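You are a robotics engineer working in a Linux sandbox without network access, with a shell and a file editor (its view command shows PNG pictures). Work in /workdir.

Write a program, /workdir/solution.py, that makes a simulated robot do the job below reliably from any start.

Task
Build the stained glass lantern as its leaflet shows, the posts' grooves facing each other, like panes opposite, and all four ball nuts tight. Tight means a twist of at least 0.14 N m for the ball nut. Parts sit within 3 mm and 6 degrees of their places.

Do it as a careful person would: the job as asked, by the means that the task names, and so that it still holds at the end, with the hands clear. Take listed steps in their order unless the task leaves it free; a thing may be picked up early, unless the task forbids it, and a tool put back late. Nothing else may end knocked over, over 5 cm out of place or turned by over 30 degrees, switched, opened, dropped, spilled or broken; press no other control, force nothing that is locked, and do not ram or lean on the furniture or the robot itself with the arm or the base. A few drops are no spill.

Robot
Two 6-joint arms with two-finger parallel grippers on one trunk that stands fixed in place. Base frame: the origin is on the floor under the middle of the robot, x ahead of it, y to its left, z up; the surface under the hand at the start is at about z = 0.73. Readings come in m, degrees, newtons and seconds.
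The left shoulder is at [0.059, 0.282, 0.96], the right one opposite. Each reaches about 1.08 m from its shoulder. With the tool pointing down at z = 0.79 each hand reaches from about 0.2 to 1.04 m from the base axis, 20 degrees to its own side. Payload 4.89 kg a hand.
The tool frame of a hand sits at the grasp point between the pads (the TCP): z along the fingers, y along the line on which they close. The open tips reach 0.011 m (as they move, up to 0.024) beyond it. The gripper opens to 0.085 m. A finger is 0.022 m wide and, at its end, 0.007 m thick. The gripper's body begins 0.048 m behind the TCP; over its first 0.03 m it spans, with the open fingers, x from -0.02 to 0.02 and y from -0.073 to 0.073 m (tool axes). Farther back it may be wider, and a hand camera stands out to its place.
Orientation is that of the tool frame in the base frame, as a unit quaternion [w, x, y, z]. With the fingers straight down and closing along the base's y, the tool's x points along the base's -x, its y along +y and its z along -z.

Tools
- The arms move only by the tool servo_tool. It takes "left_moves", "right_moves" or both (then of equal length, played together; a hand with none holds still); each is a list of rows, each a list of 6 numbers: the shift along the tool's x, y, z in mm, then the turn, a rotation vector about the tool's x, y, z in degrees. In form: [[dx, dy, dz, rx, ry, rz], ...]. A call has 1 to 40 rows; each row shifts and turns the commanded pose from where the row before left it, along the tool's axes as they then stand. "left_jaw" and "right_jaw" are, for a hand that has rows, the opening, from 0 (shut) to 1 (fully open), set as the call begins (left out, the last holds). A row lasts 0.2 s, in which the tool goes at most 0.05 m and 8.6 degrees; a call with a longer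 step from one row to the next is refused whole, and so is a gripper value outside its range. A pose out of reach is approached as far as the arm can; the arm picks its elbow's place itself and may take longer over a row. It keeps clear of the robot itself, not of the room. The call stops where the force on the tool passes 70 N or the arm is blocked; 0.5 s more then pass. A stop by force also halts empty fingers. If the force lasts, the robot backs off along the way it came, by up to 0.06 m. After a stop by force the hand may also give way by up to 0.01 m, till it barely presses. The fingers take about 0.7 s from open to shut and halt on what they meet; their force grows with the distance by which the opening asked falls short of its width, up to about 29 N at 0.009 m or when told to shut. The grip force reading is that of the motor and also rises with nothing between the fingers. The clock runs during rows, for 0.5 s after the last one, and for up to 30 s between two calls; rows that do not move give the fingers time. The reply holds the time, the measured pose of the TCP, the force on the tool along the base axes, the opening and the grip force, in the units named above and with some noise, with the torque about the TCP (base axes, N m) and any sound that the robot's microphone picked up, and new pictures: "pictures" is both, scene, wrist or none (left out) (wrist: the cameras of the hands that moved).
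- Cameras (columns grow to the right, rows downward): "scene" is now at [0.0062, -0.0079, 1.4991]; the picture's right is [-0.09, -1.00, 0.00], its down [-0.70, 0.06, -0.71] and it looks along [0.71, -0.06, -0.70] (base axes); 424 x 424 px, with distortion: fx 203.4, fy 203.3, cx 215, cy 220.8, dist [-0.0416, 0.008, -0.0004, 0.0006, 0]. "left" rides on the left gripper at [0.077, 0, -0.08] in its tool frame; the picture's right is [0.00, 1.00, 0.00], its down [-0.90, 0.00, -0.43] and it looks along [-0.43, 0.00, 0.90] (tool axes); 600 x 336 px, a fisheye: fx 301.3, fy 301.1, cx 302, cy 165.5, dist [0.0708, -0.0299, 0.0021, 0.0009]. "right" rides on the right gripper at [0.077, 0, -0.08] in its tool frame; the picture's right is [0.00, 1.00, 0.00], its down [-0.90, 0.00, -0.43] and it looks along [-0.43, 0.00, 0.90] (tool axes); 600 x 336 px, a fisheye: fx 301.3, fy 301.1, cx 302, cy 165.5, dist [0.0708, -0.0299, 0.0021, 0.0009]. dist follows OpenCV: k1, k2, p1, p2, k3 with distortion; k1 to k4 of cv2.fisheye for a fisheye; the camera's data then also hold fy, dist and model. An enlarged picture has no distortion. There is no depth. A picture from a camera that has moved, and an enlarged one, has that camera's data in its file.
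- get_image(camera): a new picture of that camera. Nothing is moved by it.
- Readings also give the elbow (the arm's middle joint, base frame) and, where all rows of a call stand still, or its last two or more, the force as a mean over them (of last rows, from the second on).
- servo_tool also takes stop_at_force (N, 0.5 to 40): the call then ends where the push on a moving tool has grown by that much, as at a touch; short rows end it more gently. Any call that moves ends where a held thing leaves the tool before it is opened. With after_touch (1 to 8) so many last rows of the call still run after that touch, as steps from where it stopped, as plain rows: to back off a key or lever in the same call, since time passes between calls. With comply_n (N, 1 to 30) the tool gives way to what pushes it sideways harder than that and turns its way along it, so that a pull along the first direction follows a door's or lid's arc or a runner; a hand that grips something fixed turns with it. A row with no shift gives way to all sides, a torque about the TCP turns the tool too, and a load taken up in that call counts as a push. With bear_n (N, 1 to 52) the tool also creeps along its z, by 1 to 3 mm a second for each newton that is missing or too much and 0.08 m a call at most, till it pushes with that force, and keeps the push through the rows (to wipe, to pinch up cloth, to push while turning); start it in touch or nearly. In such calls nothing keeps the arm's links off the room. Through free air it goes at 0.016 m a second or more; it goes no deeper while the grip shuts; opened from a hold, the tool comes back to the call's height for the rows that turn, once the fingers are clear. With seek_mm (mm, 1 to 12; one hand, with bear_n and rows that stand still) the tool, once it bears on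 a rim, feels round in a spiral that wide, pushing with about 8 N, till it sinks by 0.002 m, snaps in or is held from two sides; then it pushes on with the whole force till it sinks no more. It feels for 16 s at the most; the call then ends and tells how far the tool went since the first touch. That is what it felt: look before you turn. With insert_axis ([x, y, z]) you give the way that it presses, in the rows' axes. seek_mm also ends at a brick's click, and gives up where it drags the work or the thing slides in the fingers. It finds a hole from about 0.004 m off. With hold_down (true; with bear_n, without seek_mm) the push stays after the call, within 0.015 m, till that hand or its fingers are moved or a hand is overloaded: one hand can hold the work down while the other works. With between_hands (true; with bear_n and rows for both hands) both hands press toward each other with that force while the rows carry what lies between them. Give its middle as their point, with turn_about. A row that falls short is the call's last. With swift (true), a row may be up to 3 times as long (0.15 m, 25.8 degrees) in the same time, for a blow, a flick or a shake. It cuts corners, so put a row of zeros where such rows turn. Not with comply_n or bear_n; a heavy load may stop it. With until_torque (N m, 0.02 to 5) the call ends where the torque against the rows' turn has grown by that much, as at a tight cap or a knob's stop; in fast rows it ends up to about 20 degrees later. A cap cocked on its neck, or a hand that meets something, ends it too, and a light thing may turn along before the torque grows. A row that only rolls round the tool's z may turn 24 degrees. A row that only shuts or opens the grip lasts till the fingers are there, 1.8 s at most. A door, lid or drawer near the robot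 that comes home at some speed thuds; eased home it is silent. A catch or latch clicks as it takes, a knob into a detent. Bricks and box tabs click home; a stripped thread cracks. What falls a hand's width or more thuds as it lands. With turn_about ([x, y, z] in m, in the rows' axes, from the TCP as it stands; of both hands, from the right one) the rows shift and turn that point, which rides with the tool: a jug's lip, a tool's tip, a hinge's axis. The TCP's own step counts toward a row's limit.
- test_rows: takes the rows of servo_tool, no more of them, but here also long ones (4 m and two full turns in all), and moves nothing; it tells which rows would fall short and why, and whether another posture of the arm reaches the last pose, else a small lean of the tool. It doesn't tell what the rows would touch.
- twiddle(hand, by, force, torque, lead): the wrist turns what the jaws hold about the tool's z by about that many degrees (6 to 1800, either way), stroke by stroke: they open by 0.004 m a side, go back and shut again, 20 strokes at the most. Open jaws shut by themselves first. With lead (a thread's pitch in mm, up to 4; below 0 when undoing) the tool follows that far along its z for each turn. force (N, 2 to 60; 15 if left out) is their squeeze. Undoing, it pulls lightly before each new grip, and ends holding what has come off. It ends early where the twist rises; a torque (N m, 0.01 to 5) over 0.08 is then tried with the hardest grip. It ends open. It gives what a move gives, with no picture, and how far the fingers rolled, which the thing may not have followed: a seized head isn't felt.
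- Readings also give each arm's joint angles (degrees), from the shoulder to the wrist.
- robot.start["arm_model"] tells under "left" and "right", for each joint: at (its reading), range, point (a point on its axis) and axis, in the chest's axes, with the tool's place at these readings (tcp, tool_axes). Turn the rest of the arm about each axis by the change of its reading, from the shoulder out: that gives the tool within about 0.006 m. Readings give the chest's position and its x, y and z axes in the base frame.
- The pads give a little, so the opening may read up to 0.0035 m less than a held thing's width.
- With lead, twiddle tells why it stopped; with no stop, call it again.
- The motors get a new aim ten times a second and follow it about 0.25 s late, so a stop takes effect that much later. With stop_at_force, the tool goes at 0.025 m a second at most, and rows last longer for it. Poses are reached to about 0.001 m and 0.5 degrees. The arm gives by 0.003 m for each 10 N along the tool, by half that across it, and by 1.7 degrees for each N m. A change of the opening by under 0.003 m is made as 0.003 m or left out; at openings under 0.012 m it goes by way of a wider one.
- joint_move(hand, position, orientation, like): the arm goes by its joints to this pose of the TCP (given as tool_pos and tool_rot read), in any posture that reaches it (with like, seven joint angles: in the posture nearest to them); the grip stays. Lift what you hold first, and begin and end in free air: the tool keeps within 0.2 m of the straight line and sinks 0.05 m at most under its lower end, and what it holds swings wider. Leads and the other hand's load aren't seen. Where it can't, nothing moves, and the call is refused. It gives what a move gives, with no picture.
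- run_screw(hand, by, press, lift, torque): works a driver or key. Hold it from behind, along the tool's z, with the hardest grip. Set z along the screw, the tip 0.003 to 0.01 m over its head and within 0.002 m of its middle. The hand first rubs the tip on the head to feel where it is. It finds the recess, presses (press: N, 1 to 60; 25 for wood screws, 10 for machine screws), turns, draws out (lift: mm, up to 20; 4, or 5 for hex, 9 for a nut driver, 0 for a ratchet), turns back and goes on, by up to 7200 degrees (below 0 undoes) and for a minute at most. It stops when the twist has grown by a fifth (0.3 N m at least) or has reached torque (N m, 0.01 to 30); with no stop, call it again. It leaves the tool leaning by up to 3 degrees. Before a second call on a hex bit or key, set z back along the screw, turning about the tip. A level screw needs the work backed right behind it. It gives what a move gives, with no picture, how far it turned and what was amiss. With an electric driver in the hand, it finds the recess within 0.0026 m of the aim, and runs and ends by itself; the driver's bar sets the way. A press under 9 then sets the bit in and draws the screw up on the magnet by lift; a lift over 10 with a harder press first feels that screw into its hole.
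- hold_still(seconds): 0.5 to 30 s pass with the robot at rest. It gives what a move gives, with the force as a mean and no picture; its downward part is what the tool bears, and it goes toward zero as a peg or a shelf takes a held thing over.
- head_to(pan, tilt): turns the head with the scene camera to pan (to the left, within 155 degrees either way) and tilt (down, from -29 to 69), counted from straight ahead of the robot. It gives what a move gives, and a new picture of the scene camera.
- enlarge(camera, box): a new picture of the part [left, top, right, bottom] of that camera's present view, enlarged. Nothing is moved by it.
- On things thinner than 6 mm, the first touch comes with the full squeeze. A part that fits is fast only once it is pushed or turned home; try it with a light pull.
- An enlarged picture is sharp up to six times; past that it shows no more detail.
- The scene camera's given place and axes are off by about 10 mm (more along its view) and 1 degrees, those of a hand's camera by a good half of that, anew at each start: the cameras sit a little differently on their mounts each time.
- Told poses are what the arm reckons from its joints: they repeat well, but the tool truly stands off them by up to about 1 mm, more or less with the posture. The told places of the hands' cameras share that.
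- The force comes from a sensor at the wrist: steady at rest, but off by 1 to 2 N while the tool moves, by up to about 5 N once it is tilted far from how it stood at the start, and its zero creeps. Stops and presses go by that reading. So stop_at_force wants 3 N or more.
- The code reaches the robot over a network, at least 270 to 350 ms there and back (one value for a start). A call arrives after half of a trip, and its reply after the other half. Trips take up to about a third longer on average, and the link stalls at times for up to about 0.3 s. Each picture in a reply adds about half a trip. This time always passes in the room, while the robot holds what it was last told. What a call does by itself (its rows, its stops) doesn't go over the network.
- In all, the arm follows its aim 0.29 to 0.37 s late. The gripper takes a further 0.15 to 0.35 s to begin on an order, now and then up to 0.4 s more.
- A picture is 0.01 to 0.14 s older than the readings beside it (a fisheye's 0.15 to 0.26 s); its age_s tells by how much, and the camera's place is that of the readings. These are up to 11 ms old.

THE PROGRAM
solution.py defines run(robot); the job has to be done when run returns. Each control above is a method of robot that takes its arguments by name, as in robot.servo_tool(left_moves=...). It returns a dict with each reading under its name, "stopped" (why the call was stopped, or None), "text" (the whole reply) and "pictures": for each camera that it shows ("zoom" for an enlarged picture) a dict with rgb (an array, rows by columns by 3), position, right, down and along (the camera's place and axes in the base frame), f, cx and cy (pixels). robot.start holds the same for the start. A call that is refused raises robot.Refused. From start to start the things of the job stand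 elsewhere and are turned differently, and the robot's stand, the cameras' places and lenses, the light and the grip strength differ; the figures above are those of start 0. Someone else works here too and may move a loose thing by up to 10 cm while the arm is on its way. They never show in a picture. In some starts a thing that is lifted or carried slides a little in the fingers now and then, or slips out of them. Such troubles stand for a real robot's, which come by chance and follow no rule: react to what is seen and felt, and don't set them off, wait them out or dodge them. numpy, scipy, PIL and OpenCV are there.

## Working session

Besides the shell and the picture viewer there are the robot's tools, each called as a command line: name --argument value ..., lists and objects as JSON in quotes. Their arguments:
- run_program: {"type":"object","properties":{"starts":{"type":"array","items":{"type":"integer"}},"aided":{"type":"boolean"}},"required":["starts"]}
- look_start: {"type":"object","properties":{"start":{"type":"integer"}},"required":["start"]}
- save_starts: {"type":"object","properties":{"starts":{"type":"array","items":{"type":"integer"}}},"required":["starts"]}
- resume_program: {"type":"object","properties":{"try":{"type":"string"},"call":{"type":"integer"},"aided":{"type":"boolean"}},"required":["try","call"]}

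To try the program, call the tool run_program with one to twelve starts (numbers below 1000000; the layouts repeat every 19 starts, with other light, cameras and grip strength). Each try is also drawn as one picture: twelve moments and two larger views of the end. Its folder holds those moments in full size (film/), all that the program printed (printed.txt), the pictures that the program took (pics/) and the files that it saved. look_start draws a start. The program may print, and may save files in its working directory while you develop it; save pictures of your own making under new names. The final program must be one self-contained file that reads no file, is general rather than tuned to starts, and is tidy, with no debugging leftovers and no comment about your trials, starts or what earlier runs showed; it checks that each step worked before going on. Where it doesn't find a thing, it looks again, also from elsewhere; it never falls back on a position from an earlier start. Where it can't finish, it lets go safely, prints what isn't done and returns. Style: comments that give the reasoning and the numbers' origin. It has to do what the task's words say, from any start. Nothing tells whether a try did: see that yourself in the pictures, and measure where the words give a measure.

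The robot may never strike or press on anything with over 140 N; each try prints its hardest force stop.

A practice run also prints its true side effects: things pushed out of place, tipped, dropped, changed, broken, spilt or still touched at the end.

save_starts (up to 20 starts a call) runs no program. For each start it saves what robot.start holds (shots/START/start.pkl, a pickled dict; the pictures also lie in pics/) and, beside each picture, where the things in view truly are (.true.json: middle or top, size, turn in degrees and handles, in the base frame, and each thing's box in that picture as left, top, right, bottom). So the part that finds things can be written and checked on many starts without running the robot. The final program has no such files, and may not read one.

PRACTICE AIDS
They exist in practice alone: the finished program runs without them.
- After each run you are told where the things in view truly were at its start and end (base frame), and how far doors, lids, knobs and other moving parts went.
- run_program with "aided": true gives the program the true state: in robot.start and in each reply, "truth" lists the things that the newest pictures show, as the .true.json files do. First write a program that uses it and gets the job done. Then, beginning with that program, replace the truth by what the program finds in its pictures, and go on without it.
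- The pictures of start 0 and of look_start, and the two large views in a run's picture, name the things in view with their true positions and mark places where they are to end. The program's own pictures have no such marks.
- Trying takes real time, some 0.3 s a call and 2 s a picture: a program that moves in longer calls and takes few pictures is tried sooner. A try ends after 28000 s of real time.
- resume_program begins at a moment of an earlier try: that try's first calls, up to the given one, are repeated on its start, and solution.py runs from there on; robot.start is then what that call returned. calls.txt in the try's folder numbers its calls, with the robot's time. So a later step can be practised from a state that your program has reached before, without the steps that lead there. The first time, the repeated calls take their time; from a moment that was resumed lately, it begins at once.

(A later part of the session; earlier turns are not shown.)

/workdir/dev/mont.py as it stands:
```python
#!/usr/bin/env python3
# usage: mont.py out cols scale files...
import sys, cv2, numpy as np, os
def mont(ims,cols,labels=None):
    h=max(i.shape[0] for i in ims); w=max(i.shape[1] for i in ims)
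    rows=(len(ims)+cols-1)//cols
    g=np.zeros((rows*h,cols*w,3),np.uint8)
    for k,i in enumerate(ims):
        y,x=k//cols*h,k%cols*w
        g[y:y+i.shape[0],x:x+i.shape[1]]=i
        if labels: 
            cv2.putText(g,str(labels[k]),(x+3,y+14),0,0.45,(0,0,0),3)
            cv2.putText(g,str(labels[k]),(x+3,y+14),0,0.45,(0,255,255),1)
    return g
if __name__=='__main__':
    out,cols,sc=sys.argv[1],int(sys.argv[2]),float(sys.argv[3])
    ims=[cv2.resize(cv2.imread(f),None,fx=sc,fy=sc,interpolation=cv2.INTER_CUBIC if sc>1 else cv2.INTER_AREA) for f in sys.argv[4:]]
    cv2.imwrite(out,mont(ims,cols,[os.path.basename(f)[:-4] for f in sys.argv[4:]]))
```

View /workdir/view/a.png

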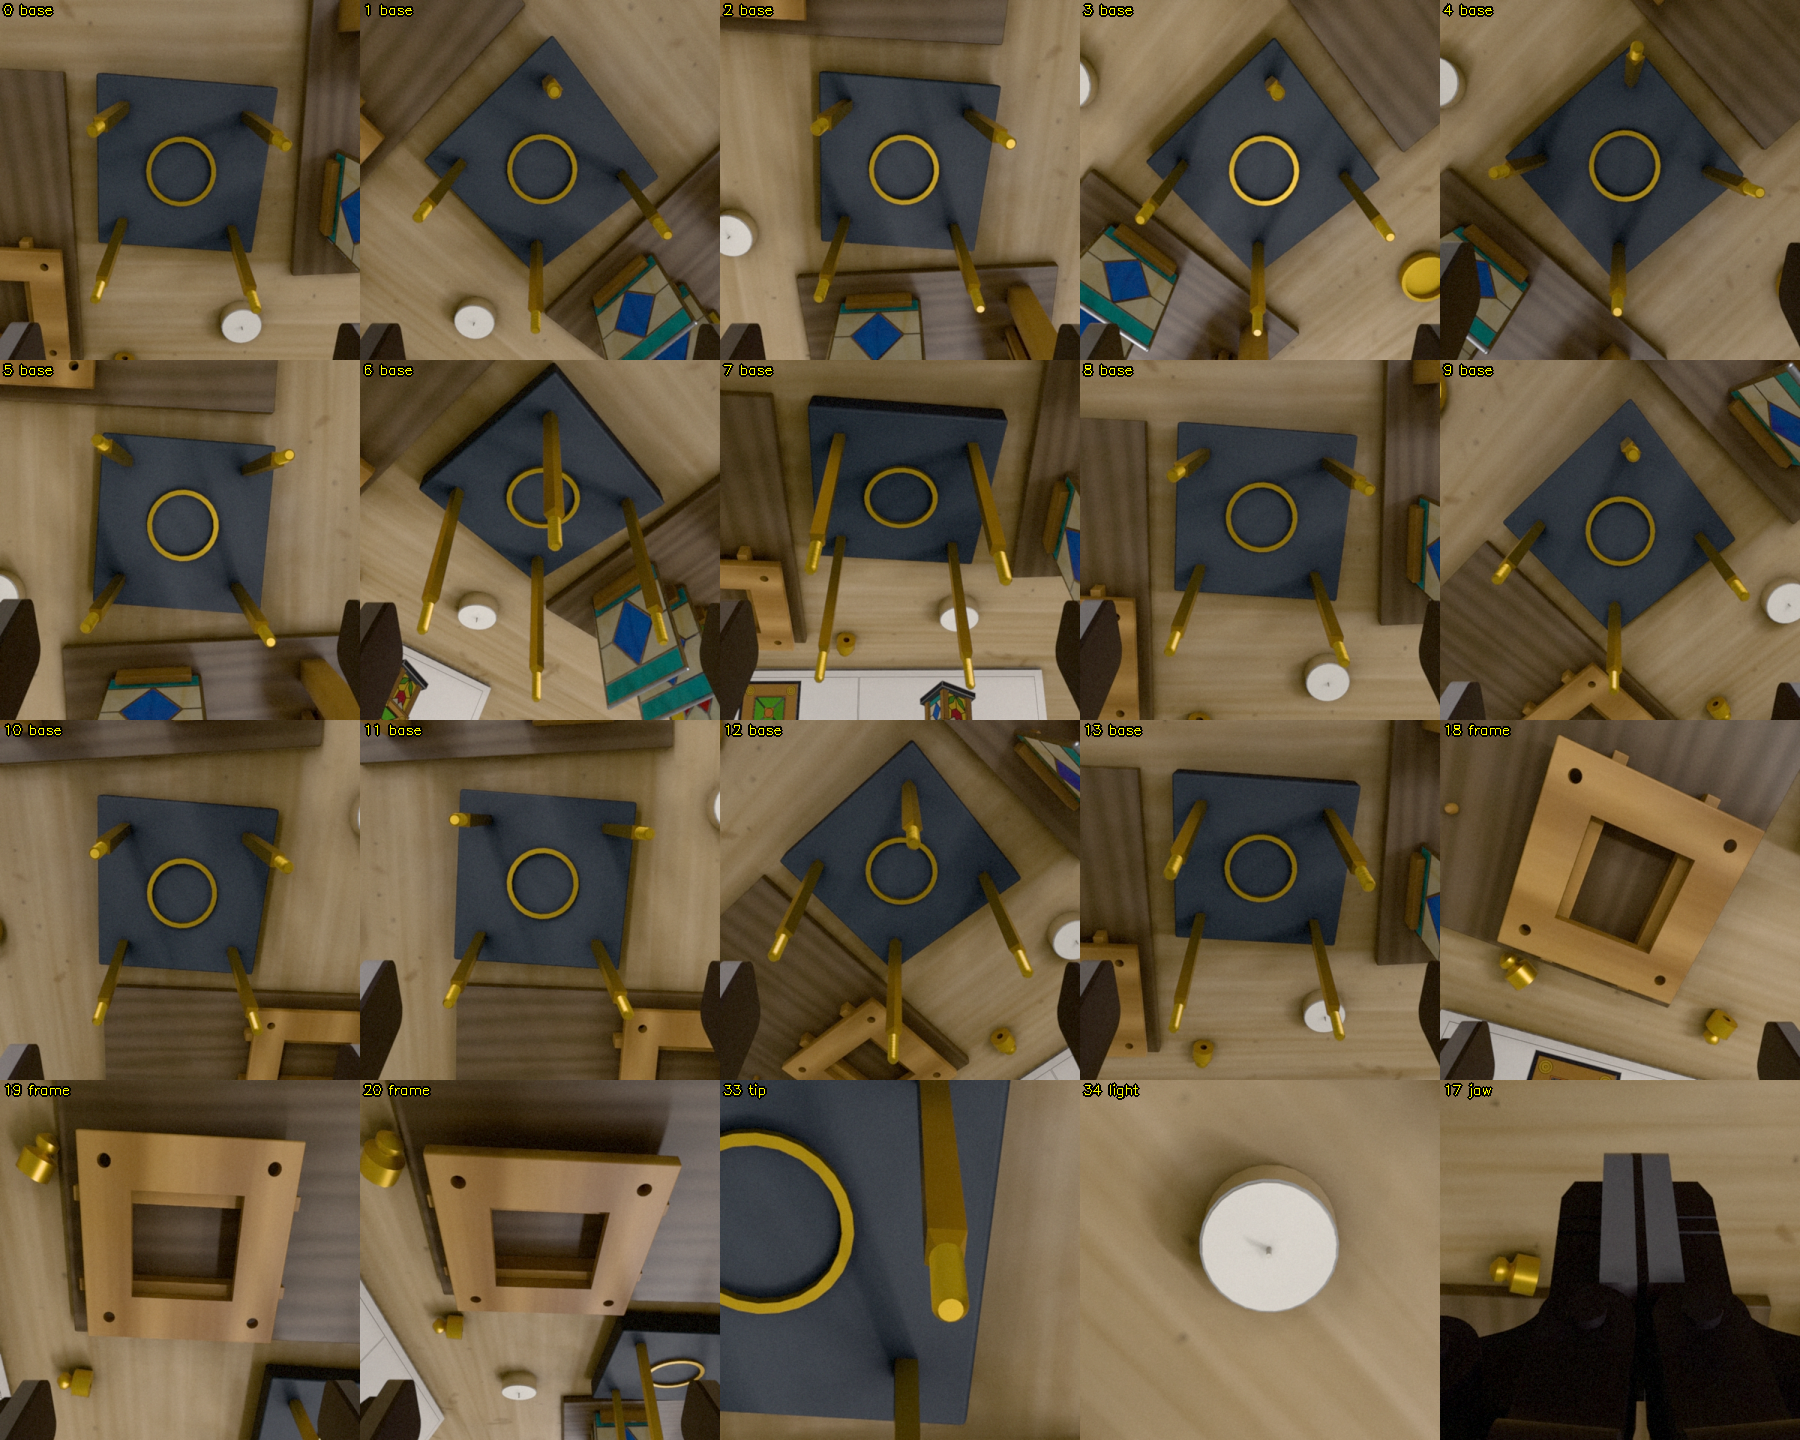

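View /workdir/view/b.png

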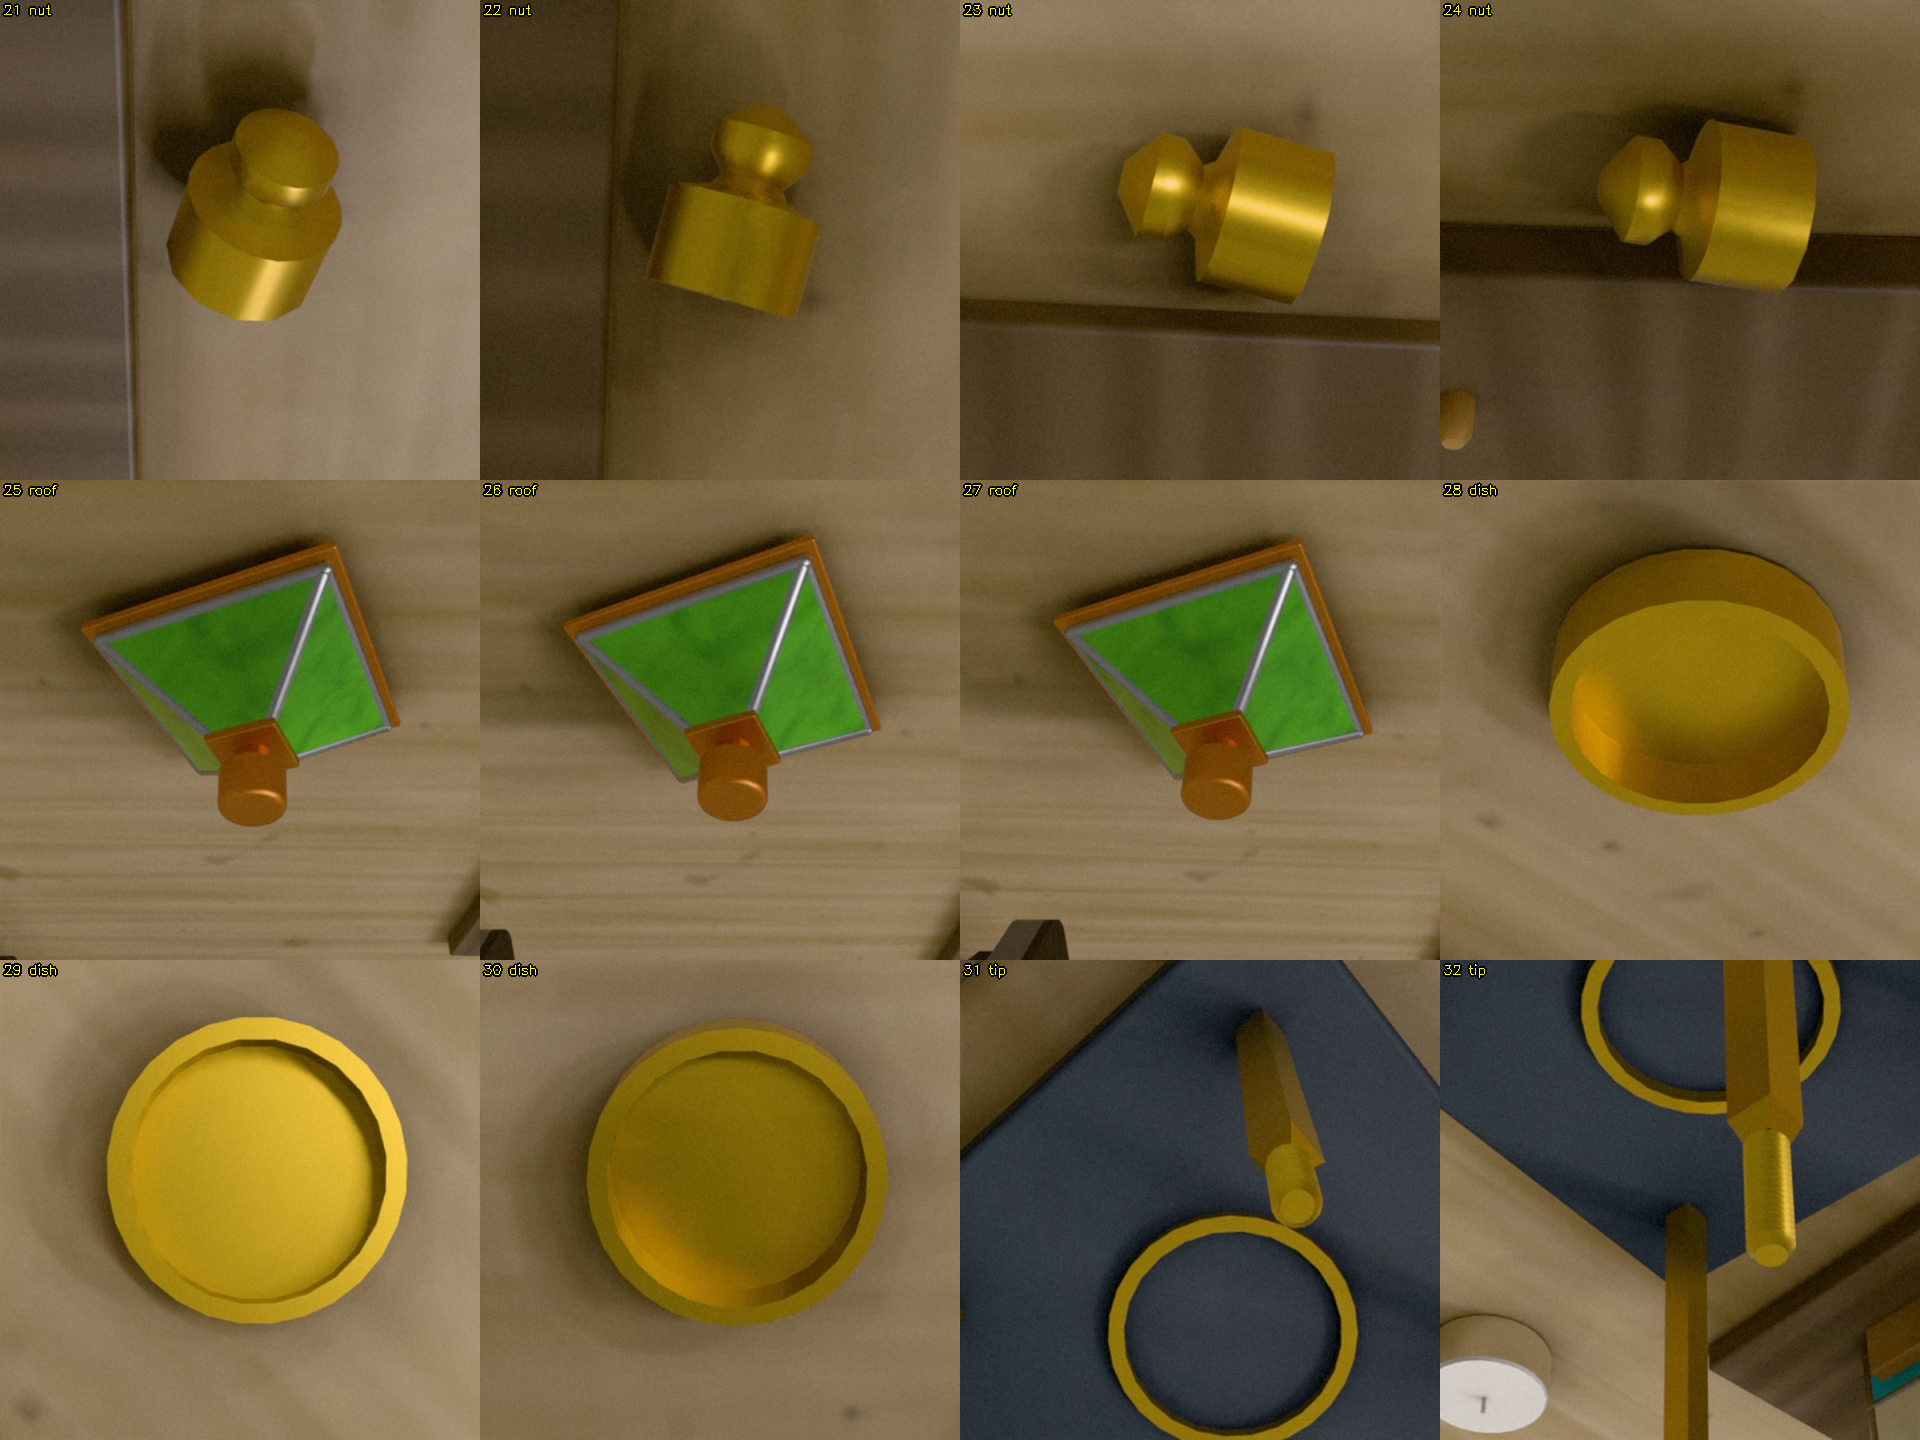

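View /workdir/view/c.png

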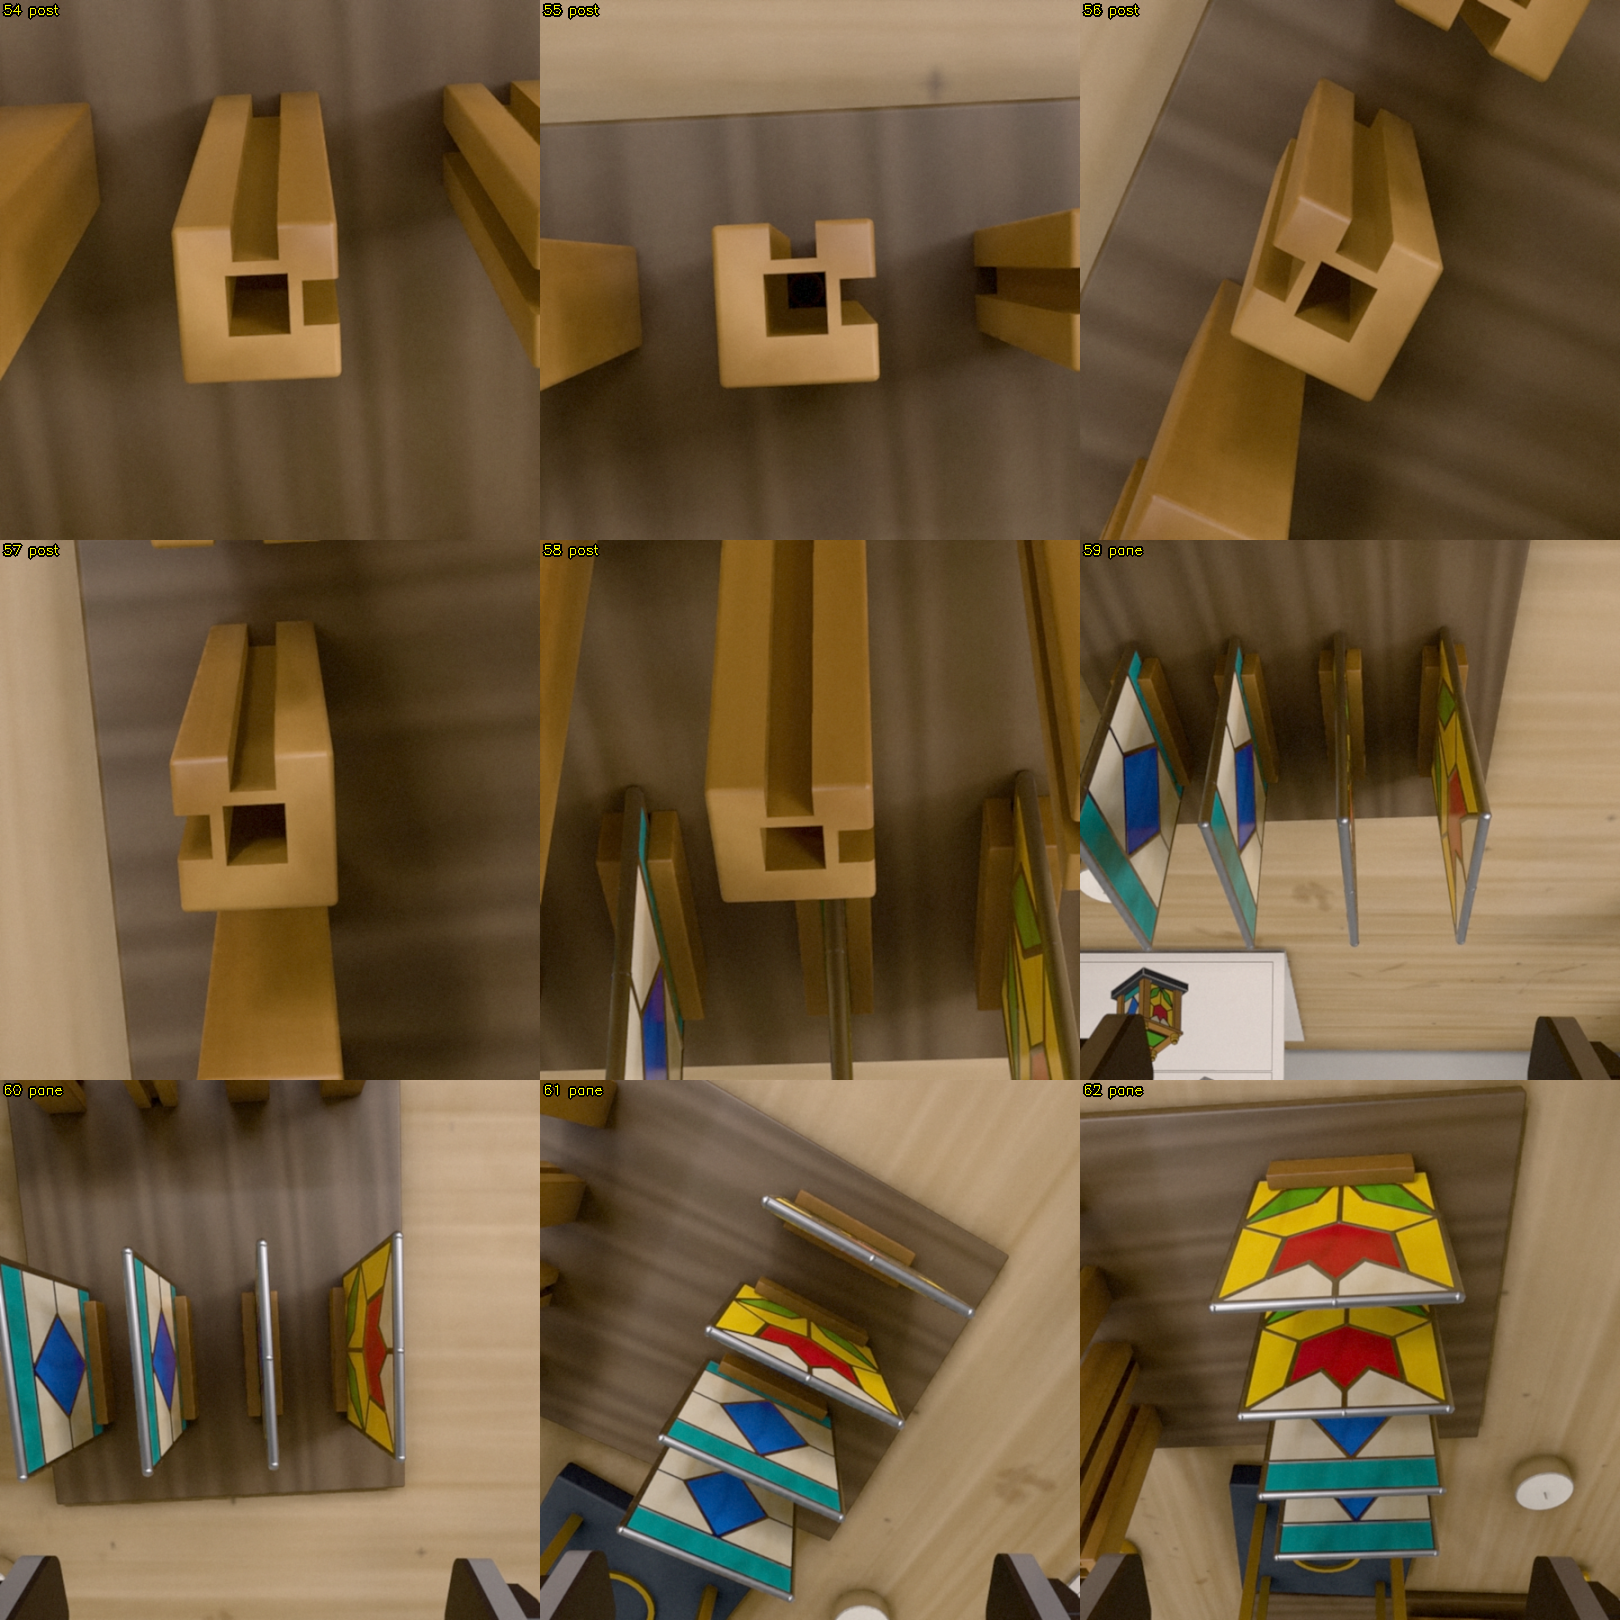

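```bash
cd /workdir; grep -B3 "roof real" runs/004_start0/printed.txt; mkdir -p src; cat > src/a_geom.py <<'EOF'
import cv2
import numpy as np
from scipy.spatial.transform import Rotation

# ---------------------------------------------------------------- geometry
# Lengths are in mm and angles in degrees throughout. A pose is a 4 x 4 matrix.

X, Y, Z = np.eye(3)


def rot(vector):
    """Rotation matrix of a rotation vector."""
    return cv2.Rodrigues(np.radians(np.asarray(vector, float)))[0]


def rotvec(matrix):
    return Rotation.from_matrix(matrix[:3, :3]).as_rotvec(degrees=True)


def pose(place=(0, 0, 0), turn=np.eye(3)):
    out = np.eye(4)
    out[:3, :3], out[:3, 3] = turn[:3, :3], place
    return out


def shift(x=0.0, y=0.0, z=0.0):
    return pose((x, y, z))


def spin(axis, angle):
    return pose(turn=rot(np.asarray(axis) * angle))


def flat(place, yaw=0.0):
    """Pose of a thing that stands level."""
    return pose(place, rot(Z * yaw))


def nudge(x):
    """Pose of three shifts and a rotation vector."""
    return pose(x[:3], rot(x[3:6]))


def inv(T):
    return pose(-T[:3, :3].T @ T[:3, 3], T[:3, :3].T)


def apply(T, points):
    return np.asarray(points, float) @ T[:3, :3].T + T[:3, 3]


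def at(T):
    return T[:3, 3].copy()


def norm(v):
    return float(np.linalg.norm(v))


def unit(v):
    return np.asarray(v, float) / max(norm(v), 1e-9)


def heading(v):
    return float(np.degrees(np.arctan2(v[1], v[0])))


def yaw_of(T):
    return heading(T[:3, 0])


def tilt_of(T):
    return float(np.degrees(np.arccos(np.clip(T[2, 2], -1, 1))))


def wrap(angle, period=360.0):
    return (angle + period / 2) % period - period / 2


class Shape:
    """A surface of convex quads, and the edges by which a picture shows it.

    An edge is (vertex, vertex, face, face). With faces -1 it is a crease and always shows;
    else it lies in a smooth surface and shows only where it forms the outline.
    """

    def __init__(self, vertices, faces, edges):
        self.vertices = np.asarray(vertices, float)
        self.faces = np.asarray(faces, int).reshape(-1, 4)
        self.edges = np.asarray(edges, int).reshape(-1, 4)

    def __add__(self, other):
        nv, nf = len(self.vertices), len(self.faces)
        edges = other.edges + [nv, nv, nf, nf]
        edges[other.edges < 0] = -1
        return Shape(np.vstack([self.vertices, other.vertices]),
                     np.vstack([self.faces, other.faces + nv]), np.vstack([self.edges, edges]))

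    def placed(self, T):
        return Shape(apply(T, self.vertices), self.faces, self.edges)

    def blind(self):
        """The same surface, only to hide what lies behind it."""
        return Shape(self.vertices, self.faces, [])


def join(shapes):
    shapes = list(shapes)
    return sum(shapes[1:], shapes[0])


def lathe(profile, sides=24, crease=30):
    """Turns (radius, z) points about z. With four sides it is square, the radius half a side."""
    profile = np.asarray(profile, float)
    angles = (np.arange(sides) + 0.5) * 2 * np.pi / sides
    ring = np.c_[np.cos(angles), np.sin(angles)] * (np.sqrt(2) if sides == 4 else 1)
    vertices = [(*(r * d), z) for r, z in profile for d in ring]
    slope = [heading(d) for d in np.diff(profile, axis=0)]
    faces, edges = [], []
    for i, (r, _) in enumerate(profile):
        for k in range(sides):
            a, b = i * sides + k, i * sides + (k + 1) % sides
            last = i == len(profile) - 1
            if not last:
                faces.append((a, b, b + sides, a + sides))
                if abs(profile[i + 1, 1] - profile[i, 1]) > 0.01:
                    before = i * sides + (k - 1) % sides
                    edges.append((a, a + sides, -1, -1) if sides == 4 else (a, a + sides, a, before))
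            if r > 0.01:
                sharp = i == 0 or last or abs(wrap(slope[i] - slope[i - 1])) > crease
                edges.append((a, b, -1, -1) if sharp else (a, b, a, a - sides))
    return Shape(vertices, faces, edges)


def prism(outline, z0, z1):
    """The walls over a closed outline."""
    n = len(outline)
    vertices = [(x, y, z) for z in (z0, z1) for x, y in outline]
    pairs = [(k, (k + 1) % n) for k in range(n)]
    edges = [e for a, b in pairs for e in ((a, b, -1, -1), (a + n, b + n, -1, -1), (a, a + n, -1, -1))]
    return Shape(vertices, [(a, b, b + n, a + n) for a, b in pairs], edges)


def box(x0, x1, y0, y1, z0, z1):
    walls = prism([(x0, y0), (x1, y0), (x1, y1), (x0, y1)], z0, z1)
    return Shape(walls.vertices, np.vstack([walls.faces, [(0, 1, 2, 3), (4, 5, 6, 7)]]), walls.edges)

EOF
cat > dev/fit0.py <<'EOF'
import sys,pickle; sys.path.insert(0,'/workdir/src'); sys.path.insert(0,'/workdir/dev')
from a_geom import *
from mont import mont
class Pic:
    def __init__(s,p):
        s.rgb=p['rgb']; s.f=p['f']; s.c=np.array([p['cx'],p['cy']]); s.raw=p
        s.told=pose(np.array(p['position'])*1000,Rotation.from_matrix(np.array([p['right'],p['down'],p['along']]).T).as_matrix())
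        im=cv2.GaussianBlur(s.rgb.astype(np.float32),(0,0),0.8)
        s.feat=np.log(im+25)
    def px(s,P): return P[:,:2]/np.maximum(P[:,2:],1)*s.f+s.c
def samples(pic,shape,V,spacing=5):
    F=V[shape.faces]; n=np.cross(F[:,2]-F[:,0],F[:,3]-F[:,1]); d=(n*F[:,0]).sum(1)
    E=shape.edges; E=E[(E[:,2]<0)|((d[E[:,2]]>0)!=(d[E[:,3]]>0))]
    E=E[(V[E[:,0],2]>15)&(V[E[:,1],2]>15)]
    a,b=pic.px(V[E[:,0]]),pic.px(V[E[:,1]]); L=np.linalg.norm(b-a,axis=1)
    cum=np.r_[0,np.cumsum(np.minimum(L,1500))]; s=np.arange(spacing/2,cum[-1],spacing); k=np.searchsorted(cum,s,'right')-1
    t=(s-cum[k])/(cum[k+1]-cum[k]); za,zb=V[E[k,0],2],V[E[k,1],2]; t=t*za/(t*za+(1-t)*zb)
    i,j=E[k,0],E[k,1]; P=V[i]+(V[j]-V[i])*t[:,None]; uv=pic.px(P); tan=(b-a)[k]/L[k,None]
    h,w=pic.rgb.shape[:2]; ok=(uv>4).all(1)&(uv<[w-5,h-5]).all(1)
    depth=d/(P@n.T+1e-12); hid=(depth>0)&(depth<1-0.8/np.linalg.norm(P,axis=1))[:,None] if 0 else (depth>0)&(depth<(1-0.8/np.linalg.norm(P,axis=1))[:,None])
    for m in range(4):
        hid&=P@(np.cross(F[:,m],F[:,(m+1)%4])*np.sign(d)[:,None]).T>=0
    ok&=~hid.any(1)
    return i[ok],j[ok],t[ok,None],uv[ok],tan[ok]
def peaks(pic,uv,tan,reach,K=4):
    nor=tan[:,::-1]*[-1,1]; s=np.arange(-reach-2,reach+3)
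    prof=[]
    for o in(-2,0,2):
        g=(uv[:,None]+nor[:,None]*s[None,:,None]+tan[:,None]*o).astype(np.float32)
        prof.append(cv2.remap(pic.feat,g[...,0],g[...,1],cv2.INTER_LINEAR,borderMode=cv2.BORDER_REPLICATE))
    m=sum(prof)/3
    g=np.linalg.norm(m[:,2:]-m[:,:-2],axis=2)/2-np.linalg.norm(prof[2]-prof[0],axis=2)[:,1:-1]/4
    l,c,r=g[:,:-2],g[:,1:-1],g[:,2:]
    top=np.where((c>=l)&(c>r),np.maximum(c-0.008,0),0); off=s[2:-2]+np.clip((l-r)/np.minimum(2*(l+r-2*c),-1e-9),-.5,.5)
    k=np.argsort(-top,1)[:,:K]; top=np.take_along_axis(top,k,1)
    return nor,np.take_along_axis(off,k,1),top/(top+0.04)
def fit(pics,scene,x0,sigma,reaches=(24,10,4,3),x=None,spacing=5):
    """scene(x) -> per picture a Shape in camera coordinates"""
    x0=np.array(x0,float); x=x0.copy() if x is None else np.array(x,float); sigma=np.array(sigma,float); n=len(x)
    for reach in reaches:
        S=scene(x); dS=[scene(x+np.eye(n)[k]*0.01) for k in range(n)]
        Js,Os,Ws,who=[],[],[],[]
        for q,(pic,sh) in enumerate(zip(pics,S)):
            i,j,t,uv,tan=samples(pic,sh,sh.vertices,spacing)
            if not len(i): continue
            nor,off,w=peaks(pic,uv,tan,reach)
            Js.append(np.stack([((pic.px(D[q].vertices[i]*(1-t)+D[q].vertices[j]*t)-uv)*nor).sum(1)/0.01 for D in dS],1)); Os.append(off); Ws.append(w); who.append(np.full(len(i),q))
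        J,O,W,who=np.vstack(Js),np.vstack(Os),np.vstack(Ws),np.concatenate(who); dx=np.zeros(n)
        for sg in np.geomspace(reach/2,max(reach/8,0.8),12):
            r=O-(J@dx)[:,None]; p=W*np.exp(-r*r/(2*sg*sg)); p/=p.sum(1,keepdims=True)+0.3
            w=p.sum(1)/(sg*sg)/4
            H=J.T@(J*w[:,None])+np.diag(sigma**-2.)
            dx=np.linalg.solve(H,J.T@((p*O).sum(1))/(sg*sg)/4+(x0-x)/sigma**2)
        x=x+dx
    rr=(p*r).sum(1)/(p.sum(1)+1e-9)
    info=dict(sd=np.sqrt(np.diag(np.linalg.inv(H))),q=[float((p.sum(1)[who==k]>0.4).mean()) for k in range(len(pics))],rms=[float(np.sqrt(np.average(rr[who==k]**2,weights=p.sum(1)[who==k]+1e-9))) for k in range(len(pics))])
    return x,info
def draw(pic,sh,sc=1):
    im=(255*(pic.rgb[...,::-1]/255.)**0.75).astype(np.uint8).copy()
    im=cv2.resize(im,None,fx=sc,fy=sc,interpolation=cv2.INTER_CUBIC)
    i,j,t,uv,tan=samples(pic,sh,sh.vertices,4/sc)
    for u,v in (uv+.5)*sc-.5: im[int(round(v)),int(round(u))]=(255,0,255)
    return im
EOF
cat > dev/meas1.py <<'EOF'
from fit0 import *
np.set_printoptions(precision=2,suppress=True,linewidth=170)
L=pickle.load(open('/workdir/runs/004_start0/log.pkl','rb'))
# nominal mount
M=[inv(pose(p['tool'][0]*1000,p['tool'][1]))@Pic(p).told for p in L[:36]]
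print(np.round(np.mean(M,0),4).tolist(), np.std([m[:3,3] for m in M],0))
M=[inv(pose(p['tool'][0]*1000,p['tool'][1]))@Pic(p).told for p in L[36:]]
print(np.round(np.mean(M,0),4).tolist())
def base(d):
    h,ro,ri,rh,a,s,z1,z2,rt,z3,half=d
    rod=lathe([(s,h),(s,z1),(rt,z2)],4)+lathe([(rt,z2),(rt,z3),(rt-0.9,150),(0,150)],12)
    return lathe([(half,0),(half,h),(0,h)],4)+lathe([(ro,h),(ro,h+rh),(ri,h+rh),(ri,h)])+join(rod.placed(shift(a*x,a*y)) for x in(-1,1) for y in(-1,1))
d0=np.array([16,27,23.5,3,45,3.2,127,131,2.5,149,66.])
for name,idx in(('right',range(14)),('left',range(36,50))):
    pics=[Pic(L[i]) for i in idx]
    B=base(d0)
    x,info=fit(pics,lambda x:[B.placed(inv(p.told@nudge(x[:6]))@flat((x[6],x[7],730),x[8])) for p in pics],[0]*6+[717,-31,-4],[5,5,5,1,1,1,3,3,2],(30,20,10,6))
    print(x,np.array(info['q']))
    def sc(x):
        B=base(x[10:]); return [B.placed(inv(p.told@nudge(x[:6]))@flat(x[6:9],x[9])) for p in pics]
    x,info=fit(pics,sc,np.r_[x[:8],730,x[8],d0],[5,5,5,1,1,1,3,3,3,2]+[1.5]*10+[0.01],(10,6,4,3))
    print(x,info['sd'],np.array(info['q']),np.array(info['rms']),sep='\n')
    d0=x[10:]; B=base(d0)
    # per view residual pose of base
    for p in pics:
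        y,inf=fit([p],lambda y:[B.placed(inv(p.told@nudge(x[:6]))@flat(x[6:9]+y[:3],x[9])@shift(z=100)@nudge(np.r_[0,0,0,y[3:]])@shift(z=-100))],[0]*6,[3,3,3,1,1,1],(4,3,3))
        print(y,inf['sd'],np.array(inf['rms']),p.raw['q'])
    S=sc(x)
cv2.imwrite('/workdir/view/a.png',mont([draw(pics[k],S[k],1.5) for k in(0,7)],2))
EOF
cd dev; time python3 meas1.py
```

```text
snap 24 right nut real 1.0 
go right [ 0.6527 -0.445   0.856 ] err [-1.1  5.5 -1.8] [-0.1   0.2   0.33] F [-0.5, -0.6, 0.9] w 0.0853 0.2 stopped in row 7 (right hand): the arm was blocked (forearm on something outside); the commanded pose is now the measured one t 89.2 real 0.6
[-19.7, 24.0, 0.0, 129.2, 186.4, 78.8, -16.8]
snap 25 right roof real 0.7 
go right [ 0.7588 -0.445   0.8479] err [-95.2   6.7   3.1] [  0.31 -48.49   0.42] F [-0.8, -1.2, 0.3] w 0.0853 0.0 stopped in row 3 (right hand): the arm was blocked; the commanded pose is now the measured one t 91.1 real 0.5
[-18.2, 23.8, 0.0, 123.9, 174.8, 81.1, -16.5]
snap 26 right roof real 0.7 
go right [ 0.6801 -0.4761  0.8595] err [-17.6  53.1 -10.4] [ -1.08   1.77 -57.16] F [-0.8, -0.5, 0.4] w 0.0853 0.1 stopped in row 2 (right hand): the arm was blocked (forearm on something outside); the commanded pose is now the measured one t 93.7 real 0.7
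[-16.9, 23.8, 0.0, 123.9, 174.3, 80.9, -17.6]
snap 27 right roof real 0.6 
[[-0.0002, -0.9026, -0.4304, 77.2802], [1.0, 0.0002, -0.0009, 0.1942], [0.0009, -0.4304, 0.9026, -80.3296], [0.0, 0.0, 0.0, 1.0]] [0.35 0.37 0.19]
[[0.0005, -0.9023, -0.431, 77.0724], [1.0, 0.0007, -0.0004, -0.2093], [0.0006, -0.431, 0.9023, -80.1911], [0.0, 0.0, 0.0, 1.0]]
[ -3.38   6.55  -4.97   0.22   0.23  -0.05 716.29 -32.5   -4.05] [0.73 0.73 0.74 0.71 0.61 0.63 0.58 0.5  0.66 0.71 0.71 0.61 0.64 0.68]
[ -3.53   5.38  -8.09  -0.18   0.26  -0.01 716.2  -32.44 730.26  -4.1   19.67  27.5   23.54   4.49  45.21   3.44 125.38 130.71   2.94 147.98  65.99]
[0.07 0.1  0.09 0.02 0.02 0.02 0.01 0.01 0.11 0.02 0.12 0.03 0.03 0.11 0.02 0.01 0.69 0.13 0.02 0.2  0.01]
[0.88 0.89 0.84 0.87 0.89 0.92 0.85 0.77 0.87 0.89 0.85 0.89 0.86 0.85]
[0.5  0.65 0.51 0.62 0.45 0.44 0.65 0.65 0.54 0.5  0.5  0.46 0.49 0.57]
[ 0.03  0.22  0.04 -0.12  0.01 -0.04] [0.06 0.05 0.2  0.04 0.04 0.05] [0.44] [20.6, 38.5, 0.0, 60.5, 98.8, 90.0, 20.5]
[-0.09 -0.21 -0.05 -0.1   0.08  0.01] [0.05 0.05 0.2  0.04 0.04 0.04] [0.46] [20.5, 38.4, 0.0, 60.6, 99.1, 90.0, -24.4]
[ 0.2   0.01 -0.08 -0.13  0.11  0.02] [0.05 0.05 0.19 0.04 0.04 0.04] [0.46] [20.4, 38.5, 0.0, 60.5, 99.0, 89.8, -69.6]
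[ 0.01 -0.08 -0.14 -0.16  0.12 -0.01] [0.06 0.05 0.2  0.04 0.05 0.05] [0.49] [20.5, 38.5, 0.0, 60.6, 99.2, 89.9, -114.5]
[ 0.12  0.17 -0.   -0.15  0.14 -0.04] [0.05 0.05 0.2  0.04 0.04 0.04] [0.38] [27.8, 36.8, 0.0, 68.8, 111.9, 109.0, -108.3]
[ 0.21  0.11  0.18 -0.11  0.1  -0.02] [0.05 0.05 0.19 0.04 0.04 0.04] [0.38] [27.3, 48.5, 0.0, 44.6, 83.6, 107.9, -61.5]
[ 0.22  0.4  -0.82  0.02  0.01 -0.01] [0.07 0.08 0.14 0.05 0.04 0.03] [0.55] [14.5, 21.8, 0.0, 97.1, 132.0, 82.5, -29.5]
[ 0.26 -0.03 -0.02 -0.09 -0.09  0.04] [0.1  0.03 0.14 0.04 0.06 0.04] [0.66] [25.7, 24.7, 0.0, 92.8, 130.7, 96.7, 24.9]
[ 0.03  0.18  0.44 -0.12  0.04 -0.01] [0.06 0.05 0.18 0.04 0.04 0.05] [0.44] [19.8, 42.3, 0.0, 54.0, 86.9, 86.5, 19.4]
[-0.09  0.09  0.11 -0.07 -0.01  0.02] [0.06 0.05 0.2  0.04 0.05 0.05] [0.48] [20.5, 38.5, 0.0, 60.5, 99.0, 89.9, 65.4]
[-0.02  0.18  0.09 -0.17 -0.02  0.  ] [0.05 0.06 0.2  0.04 0.04 0.05] [0.48] [20.6, 38.5, 0.0, 60.4, 98.9, 90.0, 110.5]
[-0.02  0.14  0.05 -0.16  0.01 -0.03] [0.05 0.05 0.2  0.04 0.04 0.04] [0.44] [15.8, 34.8, 0.0, 70.8, 109.9, 75.5, 106.3]
[-0.03  0.06 -0.07 -0.13 -0.02 -0.01] [0.06 0.06 0.17 0.04 0.04 0.04] [0.48] [24.0, 37.8, 0.0, 64.2, 101.6, 90.3, 68.8]
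[ 0.14 -0.06 -0.34 -0.11 -0.03 -0.  ] [0.07 0.04 0.17 0.04 0.05 0.04] [0.49] [21.8, 32.9, 0.0, 72.4, 105.5, 89.9, 22.1]
[  3.21  -0.31 -13.01   0.16  -0.25  -0.22 717.29 -31.73  -4.07] [0.9  0.87 0.84 0.87 0.91 0.84 0.71 0.72 0.89 0.87 0.89 0.91 0.82 0.78]
[  3.17   0.06 -13.95   0.14  -0.25  -0.22 717.23 -31.77 731.44  -4.07  19.78  27.43  23.55   4.56  45.16   3.43 125.13 130.7    2.89 148.1   65.97]
[0.08 0.11 0.1  0.02 0.02 0.02 0.01 0.01 0.12 0.02 0.13 0.03 0.03 0.11 0.02 0.01 0.61 0.13 0.02 0.2  0.01]
[0.89 0.88 0.84 0.87 0.91 0.91 0.8  0.77 0.88 0.89 0.91 0.9  0.83 0.79]
[0.53 0.57 0.61 0.67 0.51 0.43 0.6  0.6  0.49 0.56 0.62 0.46 0.54 0.67]
[-0.15  0.13 -0.42 -0.07 -0.06 -0.  ] [0.06 0.05 0.2  0.04 0.04 0.05] [0.41] [24.8, 43.8, 0.0, 51.2, 95.0, 90.0, 24.9]
[-0.15  0.19  0.25  0.   -0.04 -0.03] [0.06 0.06 0.21 0.05 0.05 0.05] [0.49] [24.8, 43.9, 0.0, 51.1, 95.0, 89.9, -20.0]
[-0.3   0.26 -0.33 -0.1  -0.12 -0.01] [0.05 0.06 0.21 0.04 0.04 0.05] [0.43] [24.7, 43.9, 0.0, 51.1, 95.0, 89.8, -65.5]
[ 0.03  0.2  -0.2  -0.06 -0.12 -0.02] [0.06 0.06 0.21 0.05 0.05 0.05] [0.52] [24.9, 43.9, 0.0, 51.2, 95.3, 90.2, -110.0]
[-0.04 -0.11 -0.   -0.1  -0.07 -0.01] [0.05 0.05 0.21 0.04 0.05 0.04] [0.4] [31.9, 42.9, 0.0, 58.0, 105.6, 109.4, -104.2]
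[-0.07  0.16  0.1  -0.09 -0.11  0.  ] [0.05 0.05 0.2  0.04 0.04 0.04] [0.41] [31.0, 57.5, 0.0, 27.5, 74.2, 107.0, -57.4]
[ 0.21 -0.22 -0.26 -0.08 -0.16  0.01] [0.08 0.08 0.15 0.04 0.05 0.03] [0.63] [20.1, 25.8, 0.0, 91.4, 130.9, 84.0, -24.1]
[ 0.17 -0.05 -0.18 -0.03 -0.09  0.03] [0.1  0.03 0.14 0.04 0.06 0.04] [0.61] [30.4, 29.4, 0.0, 85.6, 127.8, 97.3, 29.2]
[ 0.23  0.07 -0.3  -0.07 -0.08  0.01] [0.06 0.05 0.19 0.04 0.04 0.05] [0.42] [24.0, 48.0, 0.0, 43.8, 82.8, 85.7, 23.7]
[-0.1   0.07 -0.21 -0.1   0.   -0.  ] [0.06 0.06 0.21 0.05 0.05 0.05] [0.47] [24.8, 44.0, 0.0, 51.0, 95.0, 90.0, 70.1]
[-0.06 -0.01 -0.55 -0.03 -0.03 -0.02] [0.05 0.06 0.2  0.04 0.04 0.05] [0.53] [24.9, 44.1, 0.0, 50.9, 94.8, 90.2, 114.8]
[-0.04  0.1   0.02 -0.13 -0.06 -0.01] [0.05 0.05 0.2  0.04 0.04 0.05] [0.42] [20.6, 39.3, 0.0, 63.3, 108.1, 76.3, 111.1]
[ 0.06  0.3  -0.7  -0.02 -0.08 -0.01] [0.06 0.06 0.17 0.04 0.04 0.04] [0.48] [28.0, 43.1, 0.0, 55.2, 98.2, 89.8, 73.1]
[ 0.25 -0.15 -0.13 -0.08 -0.13 -0.  ] [0.08 0.04 0.17 0.04 0.05 0.04] [0.48] [26.4, 38.1, 0.0, 63.7, 101.9, 90.1, 26.6]
real	0m5.441s
user	0m8.064s
sys	0m0.647s
```

View /workdir/view/a.png

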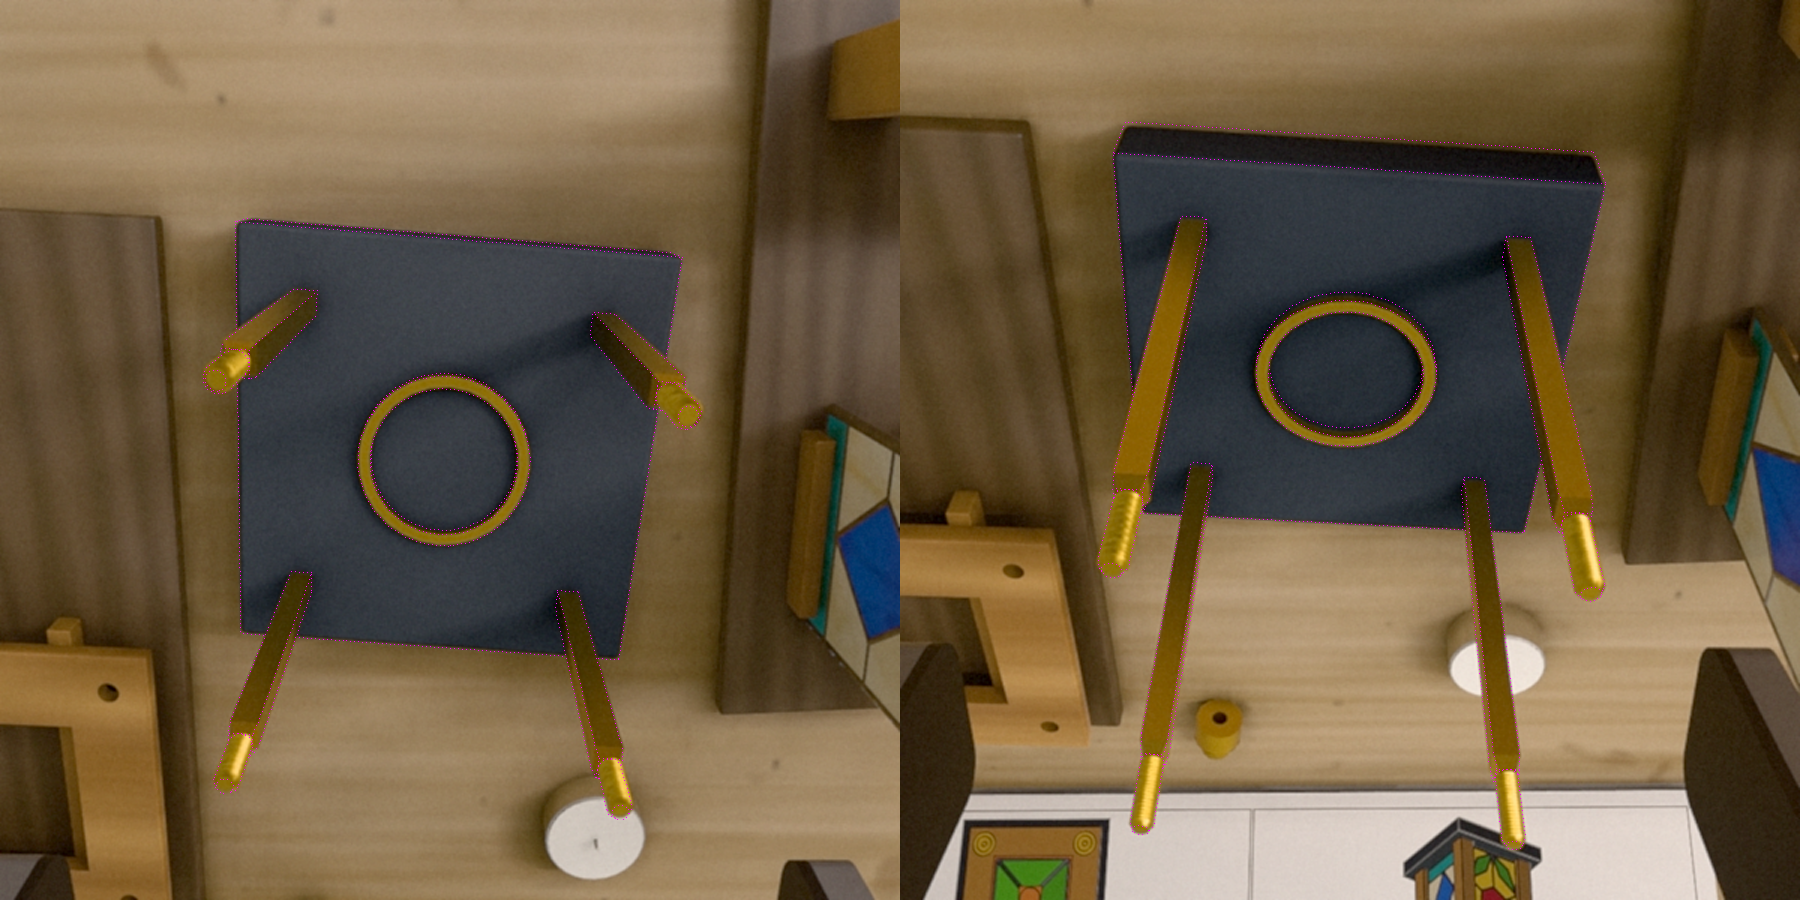

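```bash
cd /workdir; cat > dev/room.py <<'EOF'
import pickle,numpy as np,cv2,sys
from mont import mont
def proj(p,P):
    X=(P-p['position'])@np.array([p['right'],p['down'],p['along']]).T
    if p['model']=='fisheye':
        r=np.hypot(X[:,0],X[:,1]); th=np.arctan2(r,X[:,2]); k=p['dist']
        s=th*(1+k[0]*th**2+k[1]*th**4+k[2]*th**6+k[3]*th**8)/np.maximum(r,1e-9)
        return np.c_[p['f']*X[:,0]*s+p['cx'],p['fy']*X[:,1]*s+p['cy']]
    x,y=X[:,0]/X[:,2],X[:,1]/X[:,2]; r2=x*x+y*y; k=p['dist']; s=1+k[0]*r2+k[1]*r2*r2
    return np.c_[p['f']*x*s+p['cx'],p['fy']*y*s+p['cy']]
ims=[]
for s in (0,2,3,13):
    d=pickle.load(open(f'/workdir/shots/{s}/start.pkl','rb'))
    xs=np.arange(1.4,0.0,-0.002); ys=np.arange(0.7,-0.9,-0.002)
    G=np.stack(np.meshgrid(xs,ys,indexing='ij'),-1); P=np.c_[G.reshape(-1,2),np.full(G.size//2,0.73)]
    p=d['pictures']['scene']; uv=proj(p,P).reshape(len(xs),len(ys),2).astype(np.float32)
    im=cv2.remap(p['rgb'][...,::-1].copy(),uv[...,0],uv[...,1],cv2.INTER_CUBIC)
    for x in np.arange(0.1,1.4,0.1): r=int(round((1.4-x)/0.002)); im[r,::4]=255; cv2.putText(im,'%.1f'%x,(0,r),0,.45,(0,0,255))
    for y in np.arange(-.8,.7,0.1): c=int(round((0.7-y)/0.002)); im[::4,c]=255; cv2.putText(im,'%.1f'%y,(c,30),0,.45,(0,0,255))
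    ims.append(im)
cv2.imwrite('/workdir/view/a.png',mont(ims,2,[0,2,3,13]))
EOF
cd dev; python3 room.py; cd ..; ls runs/004_start0/film; cp runs/004_start0/film/04* view/b.png
```

```text
00_0s.png
01_17s.png
02_29s.png
03_47s.png
04_66s.png
05_86s.png
06_99s.png
07_117s.png
08_143s.png
09_170s.png
10_189s.png
11_217s.png
```

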